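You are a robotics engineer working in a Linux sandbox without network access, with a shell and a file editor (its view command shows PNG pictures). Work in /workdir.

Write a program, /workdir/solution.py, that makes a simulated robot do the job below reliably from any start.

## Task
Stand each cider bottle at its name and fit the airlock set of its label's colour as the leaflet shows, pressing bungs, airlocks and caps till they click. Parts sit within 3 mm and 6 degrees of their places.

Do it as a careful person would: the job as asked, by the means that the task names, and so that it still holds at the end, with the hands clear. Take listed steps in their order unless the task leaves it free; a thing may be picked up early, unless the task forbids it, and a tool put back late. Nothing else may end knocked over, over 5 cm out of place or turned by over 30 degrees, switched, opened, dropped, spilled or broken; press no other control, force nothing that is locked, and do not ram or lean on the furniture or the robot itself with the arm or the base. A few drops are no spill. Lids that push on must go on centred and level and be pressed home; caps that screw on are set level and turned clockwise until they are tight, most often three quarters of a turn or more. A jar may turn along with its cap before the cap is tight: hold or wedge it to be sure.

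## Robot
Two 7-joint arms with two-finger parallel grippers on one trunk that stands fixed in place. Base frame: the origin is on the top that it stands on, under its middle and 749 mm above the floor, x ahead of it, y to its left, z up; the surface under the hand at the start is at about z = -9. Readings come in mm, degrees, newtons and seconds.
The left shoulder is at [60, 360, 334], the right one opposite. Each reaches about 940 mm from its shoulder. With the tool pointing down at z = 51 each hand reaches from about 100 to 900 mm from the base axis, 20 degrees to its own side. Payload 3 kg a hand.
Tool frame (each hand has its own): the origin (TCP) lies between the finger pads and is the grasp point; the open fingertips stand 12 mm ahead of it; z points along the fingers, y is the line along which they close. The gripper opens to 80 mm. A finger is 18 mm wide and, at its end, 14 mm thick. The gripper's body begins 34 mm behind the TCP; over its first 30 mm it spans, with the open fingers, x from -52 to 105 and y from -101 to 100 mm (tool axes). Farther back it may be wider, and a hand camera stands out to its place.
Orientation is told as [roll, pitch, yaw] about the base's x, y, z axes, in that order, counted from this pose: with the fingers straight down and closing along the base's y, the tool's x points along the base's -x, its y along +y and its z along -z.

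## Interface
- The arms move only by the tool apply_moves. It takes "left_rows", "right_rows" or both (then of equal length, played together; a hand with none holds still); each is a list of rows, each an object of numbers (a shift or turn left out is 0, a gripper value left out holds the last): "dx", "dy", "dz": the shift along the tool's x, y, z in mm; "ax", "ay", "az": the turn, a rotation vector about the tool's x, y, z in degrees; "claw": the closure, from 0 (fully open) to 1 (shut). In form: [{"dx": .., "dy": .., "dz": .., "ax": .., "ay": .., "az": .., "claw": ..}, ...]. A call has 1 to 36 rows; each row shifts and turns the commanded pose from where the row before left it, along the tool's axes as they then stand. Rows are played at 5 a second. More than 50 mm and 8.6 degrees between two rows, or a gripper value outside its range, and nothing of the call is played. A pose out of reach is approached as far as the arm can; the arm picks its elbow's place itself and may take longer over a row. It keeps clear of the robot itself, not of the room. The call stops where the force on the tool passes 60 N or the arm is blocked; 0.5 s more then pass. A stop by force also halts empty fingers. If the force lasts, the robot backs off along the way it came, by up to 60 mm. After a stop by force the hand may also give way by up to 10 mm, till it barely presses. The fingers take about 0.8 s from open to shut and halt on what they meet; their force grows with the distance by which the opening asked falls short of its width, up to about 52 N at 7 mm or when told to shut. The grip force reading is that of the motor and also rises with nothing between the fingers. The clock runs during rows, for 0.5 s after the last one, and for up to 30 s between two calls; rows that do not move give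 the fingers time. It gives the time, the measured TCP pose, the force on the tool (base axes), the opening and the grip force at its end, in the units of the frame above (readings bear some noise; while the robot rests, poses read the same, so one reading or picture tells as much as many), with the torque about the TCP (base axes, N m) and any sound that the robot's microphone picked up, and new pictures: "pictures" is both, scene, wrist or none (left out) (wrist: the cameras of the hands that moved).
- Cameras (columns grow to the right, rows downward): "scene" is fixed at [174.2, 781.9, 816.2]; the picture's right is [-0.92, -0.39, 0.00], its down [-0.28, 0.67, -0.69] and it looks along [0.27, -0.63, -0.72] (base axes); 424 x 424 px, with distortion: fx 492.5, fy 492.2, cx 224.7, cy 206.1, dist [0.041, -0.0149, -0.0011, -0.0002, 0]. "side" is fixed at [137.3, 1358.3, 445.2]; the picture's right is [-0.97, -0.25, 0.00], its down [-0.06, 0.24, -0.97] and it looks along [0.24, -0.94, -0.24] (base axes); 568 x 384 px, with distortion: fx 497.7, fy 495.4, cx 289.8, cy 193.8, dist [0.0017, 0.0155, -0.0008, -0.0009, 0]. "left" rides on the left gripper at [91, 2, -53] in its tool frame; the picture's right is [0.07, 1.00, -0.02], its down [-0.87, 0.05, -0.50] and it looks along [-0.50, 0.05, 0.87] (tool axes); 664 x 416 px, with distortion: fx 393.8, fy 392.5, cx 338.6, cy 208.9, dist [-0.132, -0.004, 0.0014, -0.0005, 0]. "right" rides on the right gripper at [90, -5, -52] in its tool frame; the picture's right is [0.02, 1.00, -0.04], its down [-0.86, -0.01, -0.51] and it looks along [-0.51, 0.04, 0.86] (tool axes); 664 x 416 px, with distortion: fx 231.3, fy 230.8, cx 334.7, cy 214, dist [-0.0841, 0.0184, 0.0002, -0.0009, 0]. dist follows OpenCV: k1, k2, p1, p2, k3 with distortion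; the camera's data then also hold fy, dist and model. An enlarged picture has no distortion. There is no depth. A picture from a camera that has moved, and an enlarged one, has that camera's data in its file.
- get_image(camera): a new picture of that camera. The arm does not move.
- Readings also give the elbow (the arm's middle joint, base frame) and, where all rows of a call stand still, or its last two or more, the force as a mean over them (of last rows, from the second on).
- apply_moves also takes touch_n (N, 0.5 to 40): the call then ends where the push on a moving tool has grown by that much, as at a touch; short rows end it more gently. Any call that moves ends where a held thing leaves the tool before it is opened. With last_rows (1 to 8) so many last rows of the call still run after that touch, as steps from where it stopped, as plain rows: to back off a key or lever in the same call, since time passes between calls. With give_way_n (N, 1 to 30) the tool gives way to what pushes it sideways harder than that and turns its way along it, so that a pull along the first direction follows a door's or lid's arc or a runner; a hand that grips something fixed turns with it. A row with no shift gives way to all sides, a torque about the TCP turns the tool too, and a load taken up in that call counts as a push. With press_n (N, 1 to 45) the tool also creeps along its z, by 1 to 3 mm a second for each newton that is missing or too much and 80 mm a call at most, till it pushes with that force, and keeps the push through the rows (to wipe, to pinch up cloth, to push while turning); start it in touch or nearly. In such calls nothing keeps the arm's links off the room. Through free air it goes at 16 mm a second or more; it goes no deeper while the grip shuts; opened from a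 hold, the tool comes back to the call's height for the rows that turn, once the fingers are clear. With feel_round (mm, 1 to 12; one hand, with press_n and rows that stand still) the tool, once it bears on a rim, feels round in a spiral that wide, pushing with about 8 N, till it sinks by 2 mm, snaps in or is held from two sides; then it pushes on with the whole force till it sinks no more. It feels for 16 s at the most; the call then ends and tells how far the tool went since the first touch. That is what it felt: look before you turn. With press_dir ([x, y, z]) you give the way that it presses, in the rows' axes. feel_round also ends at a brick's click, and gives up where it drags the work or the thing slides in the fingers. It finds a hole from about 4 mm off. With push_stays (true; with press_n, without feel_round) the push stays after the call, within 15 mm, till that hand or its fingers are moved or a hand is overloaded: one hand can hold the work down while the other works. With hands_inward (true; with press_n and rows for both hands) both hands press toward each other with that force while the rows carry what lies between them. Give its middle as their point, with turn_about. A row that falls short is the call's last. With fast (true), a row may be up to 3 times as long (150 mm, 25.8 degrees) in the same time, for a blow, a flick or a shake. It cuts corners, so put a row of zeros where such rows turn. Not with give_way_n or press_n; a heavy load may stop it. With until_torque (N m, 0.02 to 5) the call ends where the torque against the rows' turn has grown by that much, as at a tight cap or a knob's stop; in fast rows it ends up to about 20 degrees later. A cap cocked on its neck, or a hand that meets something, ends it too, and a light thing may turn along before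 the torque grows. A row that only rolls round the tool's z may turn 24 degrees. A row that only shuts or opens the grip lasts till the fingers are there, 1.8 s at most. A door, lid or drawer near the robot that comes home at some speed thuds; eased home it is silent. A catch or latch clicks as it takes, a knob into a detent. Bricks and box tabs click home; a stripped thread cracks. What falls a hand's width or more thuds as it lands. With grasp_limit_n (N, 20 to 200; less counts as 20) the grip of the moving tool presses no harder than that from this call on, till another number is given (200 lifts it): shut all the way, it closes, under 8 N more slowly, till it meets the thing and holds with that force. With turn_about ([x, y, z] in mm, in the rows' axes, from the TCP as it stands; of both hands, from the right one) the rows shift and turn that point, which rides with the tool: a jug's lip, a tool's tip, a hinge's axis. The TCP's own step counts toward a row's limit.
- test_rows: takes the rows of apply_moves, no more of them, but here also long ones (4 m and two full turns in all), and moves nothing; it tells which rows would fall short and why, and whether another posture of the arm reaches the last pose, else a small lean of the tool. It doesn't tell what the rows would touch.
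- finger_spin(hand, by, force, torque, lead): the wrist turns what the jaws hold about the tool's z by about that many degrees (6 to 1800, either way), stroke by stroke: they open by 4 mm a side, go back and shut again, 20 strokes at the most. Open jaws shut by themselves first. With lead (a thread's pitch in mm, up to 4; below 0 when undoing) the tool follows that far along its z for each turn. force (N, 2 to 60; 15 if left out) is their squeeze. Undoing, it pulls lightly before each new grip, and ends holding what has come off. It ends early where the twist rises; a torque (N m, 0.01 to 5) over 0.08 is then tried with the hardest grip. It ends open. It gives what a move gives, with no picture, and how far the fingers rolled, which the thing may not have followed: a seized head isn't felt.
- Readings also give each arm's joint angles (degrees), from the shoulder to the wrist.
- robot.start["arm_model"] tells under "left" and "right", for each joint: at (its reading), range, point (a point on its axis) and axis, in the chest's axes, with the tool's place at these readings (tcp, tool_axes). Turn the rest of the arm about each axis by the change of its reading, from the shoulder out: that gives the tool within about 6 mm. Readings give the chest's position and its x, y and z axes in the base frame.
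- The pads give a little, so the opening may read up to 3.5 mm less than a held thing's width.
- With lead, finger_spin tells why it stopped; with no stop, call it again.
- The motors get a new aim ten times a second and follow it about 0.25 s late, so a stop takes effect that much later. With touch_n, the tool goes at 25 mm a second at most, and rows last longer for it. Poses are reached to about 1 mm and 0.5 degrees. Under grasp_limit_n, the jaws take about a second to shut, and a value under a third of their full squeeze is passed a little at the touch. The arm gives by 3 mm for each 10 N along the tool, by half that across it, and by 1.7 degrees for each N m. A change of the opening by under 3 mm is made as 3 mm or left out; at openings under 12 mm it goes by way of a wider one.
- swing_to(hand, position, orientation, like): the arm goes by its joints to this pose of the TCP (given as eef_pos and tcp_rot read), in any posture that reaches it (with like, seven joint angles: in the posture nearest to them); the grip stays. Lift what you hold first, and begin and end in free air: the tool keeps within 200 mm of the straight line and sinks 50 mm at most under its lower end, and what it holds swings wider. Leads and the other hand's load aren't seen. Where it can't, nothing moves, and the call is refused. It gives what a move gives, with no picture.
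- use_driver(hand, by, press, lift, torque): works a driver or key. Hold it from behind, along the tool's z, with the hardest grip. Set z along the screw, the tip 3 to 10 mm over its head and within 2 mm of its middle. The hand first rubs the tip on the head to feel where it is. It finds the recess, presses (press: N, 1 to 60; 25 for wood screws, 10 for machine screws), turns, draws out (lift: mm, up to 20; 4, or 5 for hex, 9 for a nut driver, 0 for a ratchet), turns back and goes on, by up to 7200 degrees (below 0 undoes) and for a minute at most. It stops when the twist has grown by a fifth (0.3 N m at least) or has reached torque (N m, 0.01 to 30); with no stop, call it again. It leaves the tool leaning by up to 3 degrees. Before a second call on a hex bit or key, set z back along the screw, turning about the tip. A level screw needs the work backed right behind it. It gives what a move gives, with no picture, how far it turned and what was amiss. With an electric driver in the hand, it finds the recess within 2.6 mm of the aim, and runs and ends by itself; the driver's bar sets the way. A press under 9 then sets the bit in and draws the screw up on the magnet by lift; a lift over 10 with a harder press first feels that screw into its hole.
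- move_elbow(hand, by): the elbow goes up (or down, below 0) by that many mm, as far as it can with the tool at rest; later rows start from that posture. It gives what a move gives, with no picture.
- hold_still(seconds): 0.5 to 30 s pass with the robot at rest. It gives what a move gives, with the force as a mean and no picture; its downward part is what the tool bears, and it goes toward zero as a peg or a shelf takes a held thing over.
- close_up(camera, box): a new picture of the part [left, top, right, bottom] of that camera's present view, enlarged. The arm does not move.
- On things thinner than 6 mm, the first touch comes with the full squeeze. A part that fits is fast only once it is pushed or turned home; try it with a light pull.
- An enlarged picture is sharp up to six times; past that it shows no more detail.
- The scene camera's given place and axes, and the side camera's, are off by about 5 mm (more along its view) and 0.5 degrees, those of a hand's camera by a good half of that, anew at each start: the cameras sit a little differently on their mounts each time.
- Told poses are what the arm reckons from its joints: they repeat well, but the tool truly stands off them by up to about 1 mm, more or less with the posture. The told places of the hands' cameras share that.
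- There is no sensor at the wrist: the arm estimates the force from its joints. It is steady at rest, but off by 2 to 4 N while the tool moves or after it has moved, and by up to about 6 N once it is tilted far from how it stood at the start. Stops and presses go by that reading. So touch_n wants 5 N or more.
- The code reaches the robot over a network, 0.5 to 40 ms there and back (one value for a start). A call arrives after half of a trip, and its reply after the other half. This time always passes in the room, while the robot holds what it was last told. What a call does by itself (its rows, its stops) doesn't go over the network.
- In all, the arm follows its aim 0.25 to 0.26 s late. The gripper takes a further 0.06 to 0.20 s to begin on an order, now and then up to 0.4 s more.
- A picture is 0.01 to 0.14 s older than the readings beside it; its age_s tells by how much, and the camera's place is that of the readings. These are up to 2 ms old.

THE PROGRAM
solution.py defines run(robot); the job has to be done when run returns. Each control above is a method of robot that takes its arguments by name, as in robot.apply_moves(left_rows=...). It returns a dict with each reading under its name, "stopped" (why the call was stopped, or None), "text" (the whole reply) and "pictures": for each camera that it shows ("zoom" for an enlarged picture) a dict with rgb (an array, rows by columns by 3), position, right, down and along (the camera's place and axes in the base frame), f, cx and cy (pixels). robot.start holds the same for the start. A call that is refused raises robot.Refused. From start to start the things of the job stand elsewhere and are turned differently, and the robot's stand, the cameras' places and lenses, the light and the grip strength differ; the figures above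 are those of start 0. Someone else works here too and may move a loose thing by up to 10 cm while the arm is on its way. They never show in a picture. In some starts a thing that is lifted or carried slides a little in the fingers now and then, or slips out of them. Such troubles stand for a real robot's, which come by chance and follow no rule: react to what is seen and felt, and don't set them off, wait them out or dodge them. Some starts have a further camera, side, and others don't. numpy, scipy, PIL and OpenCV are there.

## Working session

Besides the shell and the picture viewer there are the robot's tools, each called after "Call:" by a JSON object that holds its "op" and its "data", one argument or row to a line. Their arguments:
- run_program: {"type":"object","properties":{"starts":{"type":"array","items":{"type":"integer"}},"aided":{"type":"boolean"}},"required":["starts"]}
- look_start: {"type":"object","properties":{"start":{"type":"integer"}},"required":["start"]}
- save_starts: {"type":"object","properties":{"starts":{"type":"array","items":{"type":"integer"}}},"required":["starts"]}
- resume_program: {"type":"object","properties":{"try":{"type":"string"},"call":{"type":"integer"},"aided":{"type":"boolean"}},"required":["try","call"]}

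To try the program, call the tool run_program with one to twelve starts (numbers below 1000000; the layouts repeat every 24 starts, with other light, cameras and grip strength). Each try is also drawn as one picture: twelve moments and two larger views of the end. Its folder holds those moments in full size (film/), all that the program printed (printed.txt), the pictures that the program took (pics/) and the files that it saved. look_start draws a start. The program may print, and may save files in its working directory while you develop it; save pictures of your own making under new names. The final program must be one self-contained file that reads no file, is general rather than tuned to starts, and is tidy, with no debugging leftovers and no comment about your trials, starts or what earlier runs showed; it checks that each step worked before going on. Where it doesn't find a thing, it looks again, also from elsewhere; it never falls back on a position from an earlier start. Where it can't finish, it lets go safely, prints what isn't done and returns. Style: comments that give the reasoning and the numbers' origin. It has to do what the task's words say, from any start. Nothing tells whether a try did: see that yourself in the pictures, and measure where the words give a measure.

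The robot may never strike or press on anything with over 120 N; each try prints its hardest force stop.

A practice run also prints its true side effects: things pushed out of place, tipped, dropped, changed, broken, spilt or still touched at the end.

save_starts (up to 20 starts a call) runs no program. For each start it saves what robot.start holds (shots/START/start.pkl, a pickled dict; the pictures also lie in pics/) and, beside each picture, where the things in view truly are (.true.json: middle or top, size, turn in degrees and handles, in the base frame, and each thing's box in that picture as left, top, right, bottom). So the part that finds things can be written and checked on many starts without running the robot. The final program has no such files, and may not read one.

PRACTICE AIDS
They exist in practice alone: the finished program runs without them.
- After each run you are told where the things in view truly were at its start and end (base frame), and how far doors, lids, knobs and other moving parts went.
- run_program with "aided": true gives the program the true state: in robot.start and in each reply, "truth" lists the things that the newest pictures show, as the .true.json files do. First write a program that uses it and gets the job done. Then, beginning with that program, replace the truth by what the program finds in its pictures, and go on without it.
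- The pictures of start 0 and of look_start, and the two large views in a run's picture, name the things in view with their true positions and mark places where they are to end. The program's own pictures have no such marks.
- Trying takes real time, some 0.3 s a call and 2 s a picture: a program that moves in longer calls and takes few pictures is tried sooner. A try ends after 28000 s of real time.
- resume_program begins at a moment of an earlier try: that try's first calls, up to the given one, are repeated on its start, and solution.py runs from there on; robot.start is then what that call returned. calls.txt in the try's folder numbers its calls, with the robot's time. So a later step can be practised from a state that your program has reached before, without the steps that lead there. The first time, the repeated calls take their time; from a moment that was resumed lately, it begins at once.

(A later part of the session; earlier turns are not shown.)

```bash
cd /workdir && ls src dev tools && wc -l src/* && cat src/70_plan.py
```

```text
dev:
common.py
exp1.py
exp2.py
exp3.py
exp4.py
exp5.py
exp6.py
log.py
restore.py
snap.py
survey.py
survey2.py
swingtest.py
tr.py

src:
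00_head.py
10_geometry.py
20_arm.py
30_picture.py
35_things.py
40_fit.py
45_room.py
50_find.py
60_hand.py
65_survey.py
70_plan.py
80_job.py

tools:
base.py
build.py
dat.py
dry.py
final.py
last.py
lg.sh
loadset.py
ls_truth.py
m.py
mont.py
offs.py
pics.py
plot_layouts.py
raw.py
recon.py
show.py
showl.py
sm.py
sm.sh
sol.py
sub.py
tile.py
touch.py
    14 src/00_head.py
   119 src/10_geometry.py
   157 src/20_arm.py
    95 src/30_picture.py
   208 src/35_things.py
   128 src/40_fit.py
   131 src/45_room.py
   195 src/50_find.py
   285 src/60_hand.py
   148 src/65_survey.py
   191 src/70_plan.py
   438 src/80_job.py
  2109 total

# ---------------------------------------------------------------------------------------------
# Choosing how to hold a part and from which side to come
# ---------------------------------------------------------------------------------------------

HOVER = 50.0  # the hand comes straight down from this height, from which its camera sees the spot
PAD_MIDDLE, PAD_HALF = np.array([0, 0, 3.5]), np.array([9, 0, 8.5])  # the pads, in the tool's frame

# How far the fingers reach down from a part's top. They stay above the bottle's lip when they hold a
# bung by its flange, above the table with a cap, and let most of a bell hang down into its cup.
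GRIP_DEPTHS = {"bottle": 19, "bung": 10, "airlock": 31, "bell": 9, "cap": 9.5}
SLANTS = (0, 12, 20, 27, 35, 43, 49, 55, 62)  # of the fingers against the part's axis
SIDE_GRIPS = {"bottle": (82,), "bung": (20,), "airlock": (38, 70), "bell": (17,), "cap": (6,)}  # from the foot
AWKWARD = 14.0  # costs above this mean a poor view, a joint near its limit, or under 3 mm of room


def slanted(slants):
    """A part's axis in the tool's frame for each slant, to either side, with a cost for each."""
    for slant in sorted({*slants, *np.negative(slants)}):
        # A slant that brings the camera over the hand lets the load hide its seat, so it costs more.
        yield turn(Y, slant) @ -UP, slant / 8 if slant > 0 else -slant / 12 + (slant / 20) ** 2


def final_grips(part):
    """The ways of holding the part by its top, to fit it: (the part in the tool's frame, a cost)."""
    for axis, cost in slanted(SLANTS):
        top = PAD_MIDDLE + axis * (GRIP_DEPTHS[part.kind] * part.scale - np.abs(axis) @ PAD_HALF)
        # A bottle that is lifted off its side by the neck twists in the fingers, so that is the last resort.
        unsure = part.kind == "bottle" and part.lying
        yield replace(part, foot=top - axis * part.length, axis=axis), cost + AWKWARD * unsure


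def table_grips(part):
    """The ways of holding the part just to move it about on the table."""
    if not part.lying:
        for held, cost in final_grips(part):
            yield held if part.axis[2] > 0 else held.flipped, cost / 2
        return
    for axis, _ in slanted([90] if part.kind == "bottle" else range(45, 136, 15)):  # a bottle just fits in the hand
        for height in SIDE_GRIPS[part.kind]:
            yield replace(part, foot=PAD_MIDDLE - axis * height * part.scale, axis=axis), 4 * abs(axis[2])
    # What has rolled against something is pinched end to end; an airlock by its cup, just above the stem.
    begin, ahead = (SUNK["airlock"] * part.scale, FINGERTIP + 7) if part.kind == "airlock" else (0, FINGERTIP - 4)
    for axis in (Y, -Y) if part.kind != "bottle" else ():
        yield replace(part, foot=ahead * UP - axis * (begin + part.length) / 2, axis=axis), 6


def pushes(part):
    """The ways of setting the fingertips' lowest edge on the part's top, to press it home."""
    for axis, cost in slanted((0, 15, 30, 45)):
        yield replace(part, foot=PAD_MIDDLE - np.sign(axis) * PAD_HALF - axis * part.length, axis=axis), cost


def grip_width(held):
    if abs(held.axis[1]) > 0.7:
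        return 2 * abs(held.top[1])
    middle = (PAD_MIDDLE - held.foot) @ held.axis
    return 2 * held.radius_at((middle + np.linspace(-8, 8, 9)).clip(1, held.length - 1)).max()


def lift_needed(places, axes, opening, room):
    """By how much these poses have to be raised to keep the fingertips 1.5 mm off the table."""
    corner = PAD_HALF + (opening / 2 + FINGER_THICKNESS) * Y
    lowest = places[..., 2] + axes[..., 2, :] @ PAD_MIDDLE - np.abs(axes[..., 2, :]) @ corner
    return np.maximum(room.table + 1.5 - lowest, 0)


@dataclass
class Station:
    """Where a hand works on a part, and its arm's posture while it hovers above that."""
    cost: float
    hand: Hand = None
    part: Part = None
    held: Part = None
    place: np.ndarray = None
    axes: np.ndarray = None
    posture: np.ndarray = None
    opening: float = 0.0


def find_station(hand, part, held, skip, opening=None):
    """The best of the poses all round the part's axis in which it lies in the hand as held does."""
    opening = grip_width(held) + 11 if opening is None else opening
    axes = frame_along(part.axis) @ turn(UP, np.arange(0, 360, 10.0)) @ frame_along(held.axis).T
    axes = axes[(np.abs(axes[:, 2, 1]) < 0.43) & (axes[:, 2, 2] < 0.05)]  # closing within 25 degrees of level
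    places = part.foot - axes @ held.foot
    lift = lift_needed(places, axes, opening, hand.room)
    places[:, 2] += lift
    centres, radii = hand_spheres(opening)
    spheres = places[:, None] + centres @ inverse(axes)
    gap = np.min([hand.room.gaps(spheres + rise * UP, radii, skip) for rise in (0, 12, 28, HOVER)], 0)
    gap[:, FINGER_SPHERES:] = np.minimum(gap, spheres[..., 2] - radii - hand.room.table)[:, FINGER_SPHERES:] - 2
    gap = gap.min(1)
    roomy = gap > (-1 if hand.load else 1)  # a grip comes out a little other than planned
    roomy &= (lift < 8) | (np.abs(axes[:, 2, 1]) < 0.12)
    places, axes, gap = places[roomy], axes[roomy], gap[roomy]
    if not len(gap):
        return Station(np.inf)
    above, cost = hand.reach(places + HOVER * UP, axes)
    below = hand.arm.follow(hand.arm.follow(above, places + HOVER / 2 * UP, axes), places - 10 * UP, axes)
    possible = hand.arm.allowed(below, 4) & (below[:, 3] > 40) & (hand.arm_gaps(below, hand.other.parked) > 0)
    if hand.load:
        possible &= hand.travel_gaps(above) > -5
    cost = np.where(possible, np.maximum(cost, hand.arm.awkwardness(below)) + 8 * np.exp(-gap / 5), np.inf)
    cost += 1 + axes[:, 2, 2] + 15 * np.abs(axes[:, 2, 1])  # if at all possible from above, and closing level
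    for place, tried in hand.letdowns:  # the axes differ by 0.6 when they are 25 degrees apart
        cost += 6 * (np.linalg.norm(places - place, axis=1) < 25) * (np.linalg.norm(axes - tried, axis=(1, 2)) < 0.6)
    best = cost.argmin()
    return Station(cost[best], hand, part, held, places[best], axes[best], above[best], opening)


def ways_to_take(hands, part, grips, skip):
    """The stations from which the part can be taken with this family of grips, the best first."""
    stations = []
    for held, cost in grips(part):
        for hand in hands:
            station = find_station(hand, part, held, [part] + skip)
            stations.append(replace(station, cost=station.cost + cost))
    return sorted((station for station in stations if station.cost < np.inf), key=lambda station: station.cost)


def best_take(takes, goal, skip):
    """Of these stations, the one whose grip also serves best at the goal, with the cost of both ends."""
    best = Station(np.inf)
    for take in takes:
        if take.cost < best.cost:
            cost = take.cost + find_station(take.hand, goal, take.held, [take.part] + skip).cost
            best = min(best, replace(take, cost=cost), key=lambda station: station.cost)
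    return best


def free_spots(room, part):
    """Places on the table where a part can wait, best first: roomy, and in easy reach of both hands."""
    spots = level_grid([(280, -400), (640, 400)], 40, room.table).reshape(-1, 3)
    rings = np.multiply.outer((30, 70, 110), circle(UP, 30)) + 15 * UP
    around = room.gaps(spots[:, None, None] + rings, 0.0, [part])
    costs = np.linalg.norm(spots[:, :2] - (430, 0), axis=1) / 15 - around.mean((1, 2))
    usable = (around[:, 0].min(1) > 30) & room.on_table(spots[:, None, None] + rings).all((1, 2))
    chosen = []
    for spot in spots[usable][np.argsort(costs[usable])]:
        if all(np.linalg.norm(spot - other) > 100 for other in chosen):
            chosen.append(spot)
    return chosen


def waiting_poses(room, part):
    """Where and how the part can be set down; the state is "missing" where it will then tip over."""
    spots, state = free_spots(room, part)[:6], "loose"
    tilt = {"bottle": 0, "airlock": 90}.get(part.kind, 90 * part.lying)
    # Near the table the hand turns what stands on its head by some 70 degrees at the most, enough to tip
    # a bung or a bell. A cap has to be stood on its rim, for which the rack's top gives the room.
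    if part.axis[2] < -0.7 and part.kind == "cap":
        spots, tilt = room.on_rack((-0.5, 0.5)), 90
    elif part.axis[2] < -0.7:
        spots, tilt, state = [spot + 6 * UP for spot in spots], 115, "missing"
    return [replace(pose, state=state) for spot in spots for pose in resting_poses(part, spot, [tilt], 8)]


def plan_fetch(hands, part, goal, support):
    """The next station on the part's way to the goal, and where to set down what is taken there (None: at the goal).

    Where one grip won't do, the part is first moved to a free spot, or else a neighbour that hems it in.
    """
    room = hands[0].room
    best, stopover = best_take(ways_to_take(hands, part, final_grips, []), goal, support), None
    if best.cost < AWKWARD:
        return best, stopover
    takes = ways_to_take(hands, part, table_grips, [])
    for pose in waiting_poses(room, part):
        first = best_take(takes, pose, [])
        if first.cost < best.cost - 2:
            second = best_take(ways_to_take(hands, pose, final_grips, [part]), goal, [part] + support)
            if second.cost < best.cost - 2:
                best, stopover = replace(first, cost=max(first.cost, second.cost)), pose
    for other in room.parts:
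        if best.cost > AWKWARD and other.state == "loose" and 0 < np.linalg.norm(other.middle - part.middle) < 200:
            freed = ways_to_take(hands, part, table_grips, [other])
            if freed and (not takes or freed[0].cost < takes[0].cost - 3):
                moves = ways_to_take(hands, other, table_grips, [])
                for pose in waiting_poses(room, other):
                    first = best_take(moves, pose, [])
                    if first.cost < best.cost - 2 and np.linalg.norm(pose.middle - part.middle) > 160:
                        best, stopover = first, pose
    return best, stopover


def pose_for(part, held, axes):
    """The tool's pose, turned as little as can be from these axes, in which held comes to lie on part."""
    axes = shortest_turn(axes @ held.axis, part.axis) @ axes
    return part.foot - axes @ held.foot, axes
```

```bash
cd /workdir && cat src/20_arm.py
```

```text
# ---------------------------------------------------------------------------------------------
# The robot's body: kinematics, and spheres that cover it
# ---------------------------------------------------------------------------------------------

FINGERTIP, FINGER_THICKNESS, FULL_OPENING = 12.0, 14.0, 80.0  # from the robot's data

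# Rows of x, y, z, radius in the tool's frame. The robot's data give only a box round the gripper,
# too coarse for work between bottles, so its outline was measured in pictures from the side.
HAND_BODY = np.array(
    [(x, y, -45, 11.5) for x in (-9, 9) for y in np.linspace(-91, 91, 13)]  # the slim lower edge
    + [(0, y, -72, 32) for y in np.linspace(-76, 76, 7)]
    + [(-41, y, z, 15) for y in (-12, 12) for z in (-54, -75)]  # the block opposite the camera
    + [(95, 0, -64, 24), (62, 0, -82, 16)]  # the camera and its stalk
    + [(0, 0, -135, 48), (0, 68, -115, 34), (68, 0, -115, 34)],  # the flange and its lug
    float)


def hand_spheres(opening):
    """Centres and radii of the spheres that cover the hand at this opening; fingers come first."""
    finger = [(x, opening / 2 + y, z, r) for y, z, r, xs in (
        (3.5, 8.5, 3.5, (-5.5, 5.5)), (10.5, 8.5, 3.5, (-5.5, 5.5)), (7.5, 0, 7.5, (-2.5, 2.5)),
        (13, -13, 8, (-2.5, 2.5)), (17, -26, 10, (-2, 2))) for x in xs]
    rows = np.vstack([finger, np.array(finger) * (1, -1, 1, 1), HAND_BODY])
    return rows[:, :3], rows[:, 3]


FINGER_SPHERES = 20


def stand_solids():
    """The parts of the robot that never move: the mast, and both arms' plates and feet.

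    The feet are given the 20 to 30 mm more that the robot's own guard keeps the hands from them.
    """
    solids = [Cylinder(np.array([0.0, 0, -20]), UP, 58, 100),
              Box(np.array([-15.0, 0, 95]), np.eye(3), np.array([98.0, 30, 22])),
              Cylinder(np.array([0.0, 0, 100]), unit(np.array([-0.23, 0, 1])), 26, 900)]
    for y in (-360.0, 360.0):
        solids += [Box(np.array([30, y, -10]), np.eye(3), np.array([130.0, 98, 11])),
                   Cylinder(np.array([60, y, 0]), UP, 92, 290),
                   Cylinder(np.array([-10, y, 0]), UP, 100, 150)]
    return solids


def two_turns(a, b, start, end, branch):
    """Angles with turn(a, first) turn(b, second) start = end, for axes at right angles."""
    on_a, on_b = end @ a, start @ b
    rest = np.sum(start * start, -1) - on_a ** 2 - on_b ** 2
    side = branch * np.sqrt(np.where(rest >= 0, rest, np.nan))
    middle = on_a[:, None] * a + on_b[:, None] * b + side[:, None] * np.cross(a, b)
    return angle_about(a, middle, end), angle_about(b, start, middle)


class Arm:
    """One arm's kinematics, from robot.start["arm_model"]. Postures are rows of seven angles."""

    LIMIT_MARGIN = 7.0  # left to the arm's own choice of elbow during rows

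    def __init__(self, model, chest):
        self.at = np.array(model["at"])
        self.low, self.high = np.array(model["range"]).T
        self.points = np.array(model["point"]) + chest
        self.axes = unit(np.array(model["axis"]))
        self.tcp = np.array(model["tcp"]) + chest
        self.tool = Rotation.from_matrix(np.array(model["tool_axes"]).T).as_matrix()
        p, a = self.points, self.axes
        shoulder, elbow, wrist = p[1], p[3], p[5]
        forearm = a[4] * ((elbow - wrist) @ a[4])
        bulge = a[5] * np.sign(a[0, 2])  # the forearm curves out to one side; the arms are mirror images
        back = -self.tool[:, 2]
        # (joint that carries it, centre, radius); the links are 110 to 125 mm thick in pictures.
        spheres = [(0, shoulder + k * a[1], 64) for k in (-68, 0, 68)]
        spheres += [(1, shoulder + k * (p[2] - shoulder), 66) for k in (0.3, 0.55, 0.8)]
        spheres += [(2, elbow + k * a[3], 60) for k in (-55, 0, 55)]
        spheres += [(4, wrist + k * forearm, 62) for k in (0.8, 0.6)]
        spheres += [(4, wrist + k * forearm + side * bulge, r)
                    for k, side, r in ((0.45, 50, 50), (0.3, 82, 38), (0.16, 85, 40), (0, 78, 52))]
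        spheres += [(5, wrist, 56)] + [(5, self.tcp + k * back, 50) for k in (180, 215, 245)]
        self.carriers, self.centres, self.radii = map(np.array, zip(*spheres))

    def links(self, postures):
        """Rotation and shift of each link from where it is in the model."""
        rotation, shift = np.eye(3), np.zeros(3)
        rotations, shifts = [], []
        for i in range(7):
            joint = turn(self.axes[i], postures[:, i] - self.at[i])
            shift = shift + apply(rotation, self.points[i] - joint @ self.points[i])
            rotation = rotation @ joint
            rotations.append(rotation)
            shifts.append(shift)
        return np.stack(rotations, 1), np.stack(shifts, 1)

    def forward(self, postures):
        """The tool's places and axes, and the centres of the links' spheres."""
        rotations, shifts = self.links(postures)
        spheres = apply(rotations[:, self.carriers], self.centres) + shifts[:, self.carriers]
        return rotations[:, 6] @ self.tcp + shifts[:, 6], rotations[:, 6] @ self.tool, spheres

    def solve(self, places, axes, step=4.0):
        """All postures that reach the poses, with the last joint on a grid: (pose numbers, postures).

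        With the last joint fixed, the wrist's place is known; its distance from the shoulder gives
        the elbow's angle, and the two joint groups at wrist and shoulder follow in closed form.
        """
        p, a = self.points, self.axes
        shoulder, wrist = p[1], p[5]
        grid = np.arange(self.low[6] + 12, self.high[6] - 11, step) - self.at[6]
        pose, t7 = np.repeat(np.arange(len(places)), len(grid)), np.tile(grid, len(places))
        r7 = (axes @ self.tool.T)[pose]
        r6 = r7 @ turn(a[6], -t7)
        to_shoulder = shoulder - (places[pose] + r7 @ (p[6] - self.tcp) + r6 @ (wrist - p[6]))
        u, v = wrist - p[3], shoulder - p[3]
        cosine = (u @ u + v @ v - np.sum(to_shoulder ** 2, -1)) / (2 * np.sqrt((u @ u) * (v @ v)))
        folded = angle_about(a[3], u, v)
        t4 = folded - np.sign(folded) * np.degrees(np.arccos(np.clip(cosine, -1, 1)))
        # Past a cosine of -0.94 the arm is nearly stretched and rows would spin the elbow.
        keep = (cosine > -0.94) & (t4 + self.at[3] < self.high[3] - self.LIMIT_MARGIN)
        pose, t7, t4, r6, to_shoulder = pose[keep], t7[keep], t4[keep], r6[keep], to_shoulder[keep]
        r4 = turn(a[3], t4)
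        found = []
        for wrist_branch in (1, -1):
            t5, t6 = two_turns(a[4], a[5], apply(inverse(r6), to_shoulder), inverse(r4) @ v - u, wrist_branch)
            r3 = r6 @ inverse(r4 @ turn(a[4], t5) @ turn(a[5], t6))
            for branch in (1, -1):
                t1, t2 = two_turns(a[0], a[1], np.tile(a[2], (len(r3), 1)), r3 @ a[2], branch)
                t3 = angle_about(a[2], a[1], inverse(turn(a[0], t1) @ turn(a[1], t2)) @ r3 @ a[1])
                found.append(np.column_stack([t1, t2, t3, t4, t5, t6, t7]))
        middle = (self.low + self.high) / 2
        postures = (np.vstack(found) + self.at - middle + 180) % 360 - 180 + middle
        keep = self.allowed(postures, self.LIMIT_MARGIN)
        keep &= (np.abs(postures[:, [0, 2, 4]]) < (150, 110, 125)).all(1)  # one family: elbow above
        return np.tile(pose, 4)[keep], postures[keep]

    def allowed(self, postures, margin):
        # Beyond 135 degrees in the sixth joint the hand folds against the forearm.
        return ((postures > self.low + margin) & (postures < self.high - margin)).all(-1) & (postures[..., 5] < 135)

    def awkwardness(self, postures):
        """Near zero for an upright elbow with every joint well inside its range."""
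        room = np.minimum(postures - self.low, self.high - postures)
        twist = (postures[:, 2] / 70) ** 2 + (postures[:, 4] / 80) ** 2 + (postures[:, 0] / 150) ** 2
        return 6 * np.exp(-room / 9).sum(1) + twist + 2 * np.exp((45 - postures[:, 3]) / 10)

    def follow(self, postures, places, axes, rounds=3):
        """The postures nearest to the given ones that reach nearby poses, as rows would find them."""
        for _ in range(rounds):
            rotations, shifts = self.links(postures)
            tcp, tool = rotations[:, 6] @ self.tcp + shifts[:, 6], rotations[:, 6] @ self.tool
            joint_axes = apply(rotations, self.axes)
            levers = tcp[:, None] - apply(rotations, self.points) - shifts
            jacobian = inverse(np.concatenate([np.cross(joint_axes, levers) / 300, joint_axes], -1))
            error = np.hstack([(places - tcp) / 300, np.radians(to_rotvec(axes @ inverse(tool)))])
            weights = np.linalg.solve(jacobian @ inverse(jacobian) + 1e-4 * np.eye(6), error[..., None])
            postures = postures + np.degrees(inverse(jacobian) @ weights)[..., 0].clip(-25, 25)
        return postures
```

```bash
cd /workdir && cat src/45_room.py src/60_hand.py
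```

```text
# ---------------------------------------------------------------------------------------------
# The room: what the arms have to keep clear of
# ---------------------------------------------------------------------------------------------

WORKPLACE = np.array([(-60.0, -780), (860, 780)])  # the corners of what the hands can reach of the table


def depth_map(first, second):
    """Stereo from two pictures a sidestep apart: a rectified picture and its points (NaN if unmatched)."""
    step = second.position - first.position
    down = unit(np.cross(first.axes[:, 2], step))
    axes = np.column_stack([unit(step), down, np.cross(unit(step), down)])
    # With a 50 mm step and this focal length, disparities of 8 to 120 pixels span 1500 to 100 mm.
    focal, least, count = 240, 8, 112
    columns, rows = np.meshgrid(np.arange(-300 - count, 300), np.arange(-300, 300))
    rays = np.stack([columns, rows, np.full(rows.shape, focal)], -1) @ axes.T
    images, valid = [], []
    for picture in (first, second):
        pixels = picture.project(picture.position + rays)
        shown = picture.shows(pixels).astype(np.uint8)
        images.append(sample(cv2.GaussianBlur(picture.rgb, (0, 0), 0.7), pixels) * shown[..., None])
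        valid.append(cv2.erode(shown, np.ones((9, 9))) > 0)
    # The smoothness weights are those that OpenCV recommends for colour and a 5 pixel window.
    matcher = cv2.StereoSGBM_create(least, count, 5, P1=600, P2=2400, disp12MaxDiff=1, uniquenessRatio=15,
                                    speckleWindowSize=150, speckleRange=1, mode=cv2.STEREO_SGBM_MODE_HH)
    disparity = np.maximum(matcher.compute(*images) / 16, 1)
    partner = (np.arange(columns.shape[1]) - disparity).round().astype(int).clip(0)
    matched = (disparity > least + 1) & valid[0] & np.take_along_axis(valid[1], partner, 1)
    points = first.position + rays * np.where(matched, np.linalg.norm(step) / disparity, np.nan)[..., None]
    centre = -np.array([columns[0, 0], rows[0, 0]])
    return Picture(images[0], first.position, axes, np.full(2, focal), centre, np.zeros(5)), points.astype(np.float32)


def agreed_points(maps):
    """The points of several depth maps, less those that more of the others see through than confirm."""
    points = np.vstack([cloud[::2, ::2].reshape(-1, 3) for _, cloud in maps])
    points = points[(points > Room.LOW - 60 * UP).all(1) & (points < Room.HIGH).all(1)]
    votes = np.zeros(len(points))
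    for picture, cloud in maps:
        pixels, depth = picture.project(points), picture.depth(points)
        seen = picture.shows(pixels) & (depth > 100)
        columns, rows = pixels[seen].round().astype(int).T
        beyond = picture.depth(cloud[rows, columns]) / depth[seen] - 1
        votes[seen] += 1.0 * (np.abs(beyond) < 0.04) - (beyond > 0.06)  # a pixel of disparity is 4 %
    return points[votes >= 1]


class Room:
    """The table's height, the job's things as solids, and everything else as a grid of distances."""

    LOW, HIGH, CELL = np.array([-200.0, -1000, 0]), np.array([1100.0, 1000, 700]), 10.0

    def __init__(self):
        self.table = 5.0  # until it is measured: the stated -9, and the robot may stand 1 cm lower
        self.parts, self.caddy, self.rack = [], None, None
        self.stand = stand_solids()
        # Until it has been seen, nothing is trusted below the height at which the hands begin.
        self.unseen = [Box(np.array([750.0, 0, 0]), np.eye(3), np.array([400.0, 1000, 370])),
                       Box(np.array([0.0, 0, 0]), np.eye(3), np.array([400.0, 1000, 250]))]
        self.relief = self.tabletop = self.clutter = None
        self.trim = 0  # how much is taken off the clutter, which stereo makes 10 to 20 mm too fat

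    @property
    def things(self):
        resting = [part for part in self.parts if part.state in ("loose", "fitted")]
        return resting + [block for block in (self.caddy, self.rack) if block]

    @property
    def held(self):
        return next((part for part in self.parts if part.state == "held"), None)

    def in_place_of(self, pose):
        """The parts that are thought to be where this one would be; places are good to 4 mm."""
        return [part for part in self.parts if part in self.things and gaps(part.solids(), *pose.spheres()).min() < -4]

    def is_vacant(self, pose):
        """Whether a part can be there. A bottle that falls over shoves the small parts out of its way."""
        return all(pose.kind == "bottle" != part.kind and part.state == "loose" for part in self.in_place_of(pose))

    def on_rack(self, holes, depth=0.0):
        return [self.rack.at((hole * RACK_PITCH, 0, -depth)) for hole in holes if self.rack]

    def map_table(self, points):
        """The table's height, the mean height of the low things on it, and how far it extends."""
        self.table = np.median(points[np.abs(points[:, 2]) < 40, 2])
        points = points[points[:, 2] < 100]
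        edges = [np.arange(low - 2.5, high + 5, 5) for low, high in WORKPLACE.T]
        counts = np.histogram2d(*points[:, :2].T, edges)[0]
        sums = np.histogram2d(*points[:, :2].T, edges, weights=points[:, 2] - self.table)[0]
        self.relief = sums / np.where(counts, counts, np.nan)
        bare = ndimage.uniform_filter(1.0 * (np.abs(self.relief) < 15), 7) > 0.4
        self.tabletop = ndimage.grey_closing(bare, 25)  # closes over things up to 125 mm wide

    def on_table(self, places):
        cells = np.moveaxis((places[..., :2] - WORKPLACE[0]) / 5, -1, 0)
        return ndimage.map_coordinates(self.tabletop, cells, order=0)

    def map_clutter(self, points):
        """Take the points that belong to no known thing as the tops of obstacles."""
        known = self.stand + [solid for thing in self.things for solid in thing.solids()]
        points = points[points[:, 2] > self.table + 25]  # the table's own points scatter by up to 20 mm
        points = points[gaps(known, points, 0.0) > 25]
        edges = [np.arange(low, high + 1, self.CELL) for low, high in zip(self.LOW, self.HIGH)]
        patches, _ = ndimage.label(np.histogramdd(points, edges)[0] > 0, np.ones((3, 3, 3)))
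        # Mismatches make small patches, or flat ones in the lowest 60 mm.
        real = (np.bincount(patches.ravel()) >= 40) & np.isin(np.arange(patches.max() + 1), patches[..., 6:])
        tops = real[patches] & (patches > 0)
        # What is 70 mm wide stands on the table. What is narrower, like a spout, may have room under it.
        wide = ndimage.maximum_filter(ndimage.minimum_filter(ndimage.grey_closing(tops.any(2), 3), 7), 13)
        columns = np.maximum.accumulate(tops[..., ::-1], axis=2)[..., ::-1]
        filled = np.where(wide[..., None], columns, ndimage.maximum_filter1d(tops, 3, origin=-1))
        filled[0, 0, 0] = True  # distances need something to be measured from
        self.clutter = (ndimage.distance_transform_edt(~filled) * self.CELL).astype(np.float32)
        # The cameras see up to about 350 mm. What reaches that far ahead of the robot is a wall, and goes on.
        tall = points[(points[:, 2] > self.table + 330) & (points[:, 0] > 600), :2].astype(np.float32)
        self.unseen = []
        if len(tall) > 200:
            dx, dy, x, y = cv2.fitLine(tall, cv2.DIST_L1, 0, 0.01, 0.01).ravel()
            axes = np.column_stack([(dx, dy, 0), (-dy, dx, 0), UP])
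            self.unseen = [Box(np.array([x, y, 0]), axes, np.array([2000.0, 35, 1500]))]

    def gaps(self, centres, radii, skip=()):
        solids = self.stand + self.unseen + [s for thing in self.things if thing not in skip for s in thing.solids()]
        gap = gaps(solids, centres, radii)
        if self.clutter is not None:
            cells = np.moveaxis((centres - self.LOW) / self.CELL - 0.5, -1, 0)
            distance = ndimage.map_coordinates(self.clutter, cells, order=1, mode="nearest")
            gap = np.minimum(gap, distance + np.minimum(distance, self.trim) - radii)
        return gap


# ---------------------------------------------------------------------------------------------
# Moving a hand
# ---------------------------------------------------------------------------------------------

ROW_KEYS = ("dx", "dy", "dz", "ax", "ay", "az")


class Hand:
    """One hand with its arm and camera: readings, clearances, and moves that keep clear."""

    def __init__(self, name, robot, room):
        self.name, self.robot, self.room = name, robot, room
        self.arm = Arm(robot.start["arm_model"][name], np.array(robot.start["chest position"]))
        self.side = np.sign(self.arm.points[0, 1])
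        self.other = None
        self.load = None  # the part in the fingers, in the tool's frame
        self.heard = ""
        self.letdowns = []  # tool poses from which something did not work
        self.random = np.random.default_rng(0)
        self.read(robot.start)
        self.came_from = self.posture
        self.told_camera = Picture.of(robot.start["pictures"][name]).carried(-self.axes.T @ self.place, self.axes.T)
        self.camera_error = np.zeros(6)
        # It waits high up on its own side, out of the other arm's way and view.
        outward = turn(UP, 60 * self.side)
        place, axes = self.arm.points[0] + outward @ (420, 0, 130), outward @ FINGERS_DOWN
        postures = self.arm.solve(place[None], axes[None])[1]
        self.parked = postures[self.arm.awkwardness(postures).argmin()]

    def read(self, reply):
        self.place = np.array(reply[self.name + "_eef_pos"], float)
        self.axes = Rotation.from_euler("xyz", reply[self.name + "_tcp_rot"], degrees=True).as_matrix() @ FINGERS_DOWN
        self.posture = np.array(reply[self.name + "_joint angles"], float)
        self.force = np.array(reply[self.name + "_force"], float)
        self.opening = reply[self.name + "_width"]

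    def call(self, control, **arguments):
        reply = getattr(self.robot, control)(**arguments)
        if self.name + "_eef_pos" in reply:
            self.read(reply)
            self.other.read(reply)
        self.heard += str(reply.get("heard") or "")
        if self.load and self.opening < grip_width(self.load) / 2:
            part = self.room.held
            part.foot, part.state, self.load = self.loads[0].foot, "missing", None
            raise Trouble(f"the {part} is not in the fingers")
        return reply

    @property
    def loads(self):
        """The part in the fingers, if any, in the base frame."""
        return [self.load.carried(self.place, self.axes)] if self.load else []

    # ----- seeing

    @property
    def camera(self):
        """The calibrated camera in the tool's frame."""
        return self.told_camera.corrected(self.camera_error)

    def body(self, posture=None):
        """Centres and radii of the spheres of hand and arm, as they stand or in the given posture."""
        (place,), (axes,), (links,) = self.arm.forward(np.array([self.posture if posture is None else posture]))
        centres, radii = hand_spheres(self.opening)
        return np.vstack([place + centres @ axes.T, links]), np.concatenate([radii, self.arm.radii])

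    def look(self, points=None):
        """A picture from this hand's camera: whole, or enlarged round the given points."""
        if points is None:
            data = self.call("get_image", camera=self.name)["pictures"][self.name]
        else:
            camera = self.camera.carried(self.place, self.axes)
            pixels = camera.project(points)
            low, high = np.maximum(pixels.min(0), 0), np.minimum(pixels.max(0), camera.size)
            if (high - low < 8).any():
                raise Trouble("the place is out of the camera's view")
            half = np.maximum(high - low, camera.size / 6) / 2  # sharp up to six times
            middle = np.clip((low + high) / 2, half, camera.size - half)
            box = [int(v) for v in np.concatenate([middle - half, middle + half]).round()]
            data = self.call("close_up", camera=self.name, box=box)["pictures"]["zoom"]
        picture = Picture.of(data).corrected(self.camera_error)
        within = np.inf if points is None else np.linalg.norm(points - picture.position, axis=1).max()
        hidden = picture.cover(*self.body(), within) | picture.cover(*self.other.body(), within)
        return replace(picture, hidden=hidden, hand=int(self.name == "right"))

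    def viewpoints(self, target, eyes, rolls):
        """Tool poses that aim the camera at the target from each eye, at each roll about its axis."""
        frames = np.array([frame_along(unit(target - eye)) for eye in eyes])
        axes = (frames[:, None] @ turn(UP, np.asarray(rolls, float)) @ self.camera.axes.T).reshape(-1, 3, 3)
        return np.repeat(eyes, len(rolls), 0) - axes @ self.camera.position, axes

    # ----- clearances

    def spheres(self, places, axes):
        """For each tool pose, the centres of the spheres of hand and load; and their radii."""
        centres, radii = hand_spheres(self.opening)
        if self.load:
            centres, radii = (np.concatenate(pair) for pair in zip((centres, radii), self.load.spheres()))
        return places[:, None] + centres @ inverse(axes), radii

    def arm_gaps(self, postures, other_posture=None):
        """For each posture, the links' distance from the room and the whole arm's from the robot."""
        places, axes, links = self.arm.forward(postures)
        moving = self.arm.carriers >= 2
        gap = self.room.gaps(links[:, moving], self.arm.radii[moving]).min(1)
        gap = np.minimum(gap, (links[..., 2] - self.arm.radii).min(1) - self.room.table)
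        centres, radii = HAND_BODY[26:, :3], HAND_BODY[26:, 3] + 8
        centres, radii = np.vstack([centres, [(0, -35, -15), (0, 35, -15)]]), np.append(radii, (38, 38))
        hand = places[:, None] + centres @ inverse(axes)
        whole, radii = np.concatenate([links, hand], 1), np.append(self.arm.radii, radii)
        upper, lower = slice(0, 5), slice(12, None)  # shoulder and upper arm; wrist and hand
        to_own = np.linalg.norm(whole[:, lower, None] - whole[:, None, upper], axis=-1)
        gap = np.minimum(gap, (to_own - radii[lower, None] - radii[upper]).min((1, 2)))
        others, other_radii = self.other.body(other_posture)
        to_other = (cdist(whole.reshape(-1, 3), others[46:]) - other_radii[46:] - 25).min(1).reshape(whole.shape[:2])
        return np.minimum(gap, (to_other - radii).min(1))

    def travel_gaps(self, postures):
        """For each posture, the least distance of arm, hand and load from anything."""
        places, axes, _ = self.arm.forward(postures)
        spheres, radii = self.spheres(places, axes)
        gap = np.minimum(self.room.gaps(spheres, radii), spheres[..., 2] - radii - self.room.table).min(1)
        if self.load and self.load.kind == "bottle":  # it is open: never tip it much further than it is
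            gap[angle_between(axes @ self.load.axis, UP) > 14 + angle_between(self.loads[0].axis, UP)] = -FAR
        return np.minimum(gap, self.arm_gaps(postures))

    def reach(self, places, axes):
        """For each tool pose, the easiest clear posture and its cost (infinite where there is none)."""
        best, costs = np.tile(self.posture, (len(places), 1)), np.full(len(places), np.inf)
        pose, postures = self.arm.solve(places, axes)
        cost = self.arm.awkwardness(postures)
        # Clearances are the slow part: find them only for every third of each pose's easiest postures.
        order = np.lexsort((cost, pose))
        rank = np.arange(len(order)) - np.searchsorted(pose[order], pose[order])
        order = order[(rank % 3 == 0) & (rank < 15)]
        if len(order):
            pose, postures, gap = pose[order], postures[order], self.arm_gaps(postures[order], self.other.parked)
            cost = np.where(gap > 10, cost[order] + 2 * np.exp((10 - gap.clip(10)) / 8), np.inf)
            order = np.argsort(-cost)
            best[pose[order]], costs[pose[order]] = postures[order], cost[order]
        return best, costs

    # ----- long moves, by the joints

    def route(self, goal):
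        """Postures that lead to the goal on straight lines in the joints, clear of everything."""
        start = self.posture
        ends = np.array([start, goal])
        end_gaps = self.travel_gaps(ends)
        if end_gaps[1] < -5:
            raise Trouble("there is no room where the arm is to go")

        def passable(a, b, margin):
            steps = int(np.abs((b - a) * (1, 1, 1, 1, 0.5, 0.5, 0.3)).sum() / 2.5) + 3
            line = np.linspace(a, b, steps)
            # The margin all the way or, near an end that has less room, that and more with every degree.
            margins = np.minimum(margin, (end_gaps - 2.5 + 0.15 * cdist(line, ends)).min(1))
            return all((self.travel_gaps(line[some]) >= margins[some]).all()
                       for some in (slice(steps // 2 % 6, None, 6), slice(None)))

        def length(*postures):
            return np.linalg.norm(np.diff(postures, axis=0), axis=1).sum()

        if passable(start, goal, 20):
            return [goal]
        from_start, to_goal = [], []
        for spread, margin in ((0, 20), (12, 20), (25, 20), (45, 20), (0, 9), (25, 9), (45, 9)):
            # Ways lead over things: try raised points of the direct line, then ever wilder ones.
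            vias = start + self.random.uniform(-0.1, 1.1, (60, 1)).clip(0, 1) * (goal - start)
            vias += self.random.normal(0, spread, vias.shape)
            places, axes, _ = self.arm.forward(vias)
            places[:, 2] += self.random.uniform(30, 280, len(vias))
            if self.load and self.load.kind == "bottle":
                axes = shortest_turn(axes @ self.load.axis, UP) @ axes
            vias = self.arm.follow(vias, places, axes, rounds=6)
            vias = vias[self.arm.allowed(vias, 5) & (vias[:, 3] > 45) & (self.travel_gaps(vias) > 20)]
            for via in sorted(vias, key=lambda via: length(start, via, goal))[:25]:
                first, second = passable(start, via, margin), passable(via, goal, margin)
                if first and second:
                    return [via, goal]
                from_start += [via] * first
                to_goal += [via] * second
            pairs = sorted(((a, b) for a in from_start for b in to_goal), key=lambda ab: length(start, *ab, goal))
            for a, b in pairs[:40]:
                if passable(a, b, margin):
                    return [a, b, goal]
        if passable(start, self.came_from, 3):  # out of a tight spot by the way that led into it
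            for rest in [[goal]] + [[via, goal] for via in to_goal[:40]]:
                if passable(self.came_from, rest[0], 9):
                    return [self.came_from] + rest
        raise Trouble("there is no clear way for the arm")

    def swing(self, goal):
        for posture in self.route(goal):
            self.came_from = self.posture
            line = np.linspace(self.posture, posture, 80)
            places, axes, _ = self.arm.forward(line)
            spheres, radii = self.spheres(places, axes)
            steps = np.linalg.norm(np.diff(spheres, axis=0), axis=-1).max(1)
            heights = spheres[..., 2] - radii - self.room.table
            room = np.minimum(self.room.gaps(spheres, radii + 80) + 80, heights).min(1)  # told up to FAR + 80
            at = 0
            while at < len(steps):
                # swing_to does not keep to a given line, so no leg is much longer than the room round it is wide.
                longest = np.maximum(2.5 * np.minimum.accumulate(room[at:])[1:], 70)
                at += max(np.sum(np.cumsum(steps[at:]) < longest), 1)
                if not self.swing_to(line[at], places[at], axes[at]):  # it refuses some poses near the robot
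                    self.move(places[at], axes[at])
                if np.linalg.norm(self.place - places[at]) > 8:
                    raise Trouble("the arm did not get where it was sent")

    def swing_to(self, posture, place, axes):
        orientation = Rotation.from_matrix(axes @ FINGERS_DOWN).as_euler("xyz", degrees=True)
        try:
            self.call("swing_to", hand=self.name, position=place.tolist(), orientation=orientation.tolist(),
                      like=posture.tolist())
        except self.robot.Refused:
            return False
        return True

    def go(self, places, axes, extra=0.0):
        """Swing to the best of these tool poses that is clear and within reach; give its number."""
        postures, costs = self.reach(places, axes)
        costs = costs + extra + np.abs(postures - self.posture).max(1) / 200
        for i in np.argsort(costs)[:np.isfinite(costs).sum()]:
            if self.travel_gaps(postures[i][None])[0] > 15:
                self.swing(postures[i])
                return i
        raise Trouble("no such pose is clear and within reach")

    @property
    def is_parked(self):
        return np.abs(self.posture - self.parked).max() < 10

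    def park(self):
        if not self.is_parked:
            self.swing(self.parked)

    # ----- short moves, by rows

    def rows_to(self, place, axes, step):
        rotation = to_rotvec(self.axes.T @ axes)
        count = int(min(34, max(np.linalg.norm(place - self.place) / step, np.linalg.norm(rotation) / 8) + 1))
        frames = self.axes @ from_rotvec(np.arange(count)[:, None] * rotation / count)
        shifts = inverse(frames) @ (place - self.place) / count
        return [dict(zip(ROW_KEYS, np.append(shift, rotation / count).tolist())) for shift in shifts]

    def play(self, rows, **options):
        return self.call("apply_moves", **{self.name + "_rows": rows}, **options)

    def move(self, place, axes=None, step=20.0, **options):
        """A straight move of the TCP; gives the reason if it was stopped."""
        return self.play(self.rows_to(place, self.axes if axes is None else axes, step), **options)["stopped"]

    def rise(self, by):
        """Straight up. After a push the commanded pose lies deeper than the hand, which takes a second move."""
        goal = self.place + by * UP
        for _ in range(2):
            if goal[2] - self.place[2] > 3:
                self.move(goal, step=12)

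    def press(self):
        """From a touch, push down in steps until something clicks, then ease off; gives whether it clicked.

        The arm gives, so 3 mm add some 6 N. Push fits take up to 42 N, and the reading may be 6 N off.
        """
        touched, unloaded = self.place[2], self.force
        for _ in range(16):
            if "snap" in self.heard or self.force[2] > 50 or self.place[2] < touched - 8:
                break
            aside = 0.1 * (self.force - unloaded) * (1, 1, 0)  # a slanted hand drifts under load: yield to that
            self.move(self.place + aside - (3 if self.force[2] < 30 else 2) * UP, step=5)
        for _ in range(8):
            if self.force[2] > 10:
                self.move(self.place + 0.3 * (self.force[2] - 4) * UP, step=5)
        return "snap" in self.heard

    def rest(self):
        """Let the arm settle: a picture is up to 0.14 s older than the pose that comes with it."""
        self.call("hold_still", seconds=0.5)

    def open(self, width):
        self.play([{"claw": float(np.clip(1 - width / FULL_OPENING, 0, 1))}])
```

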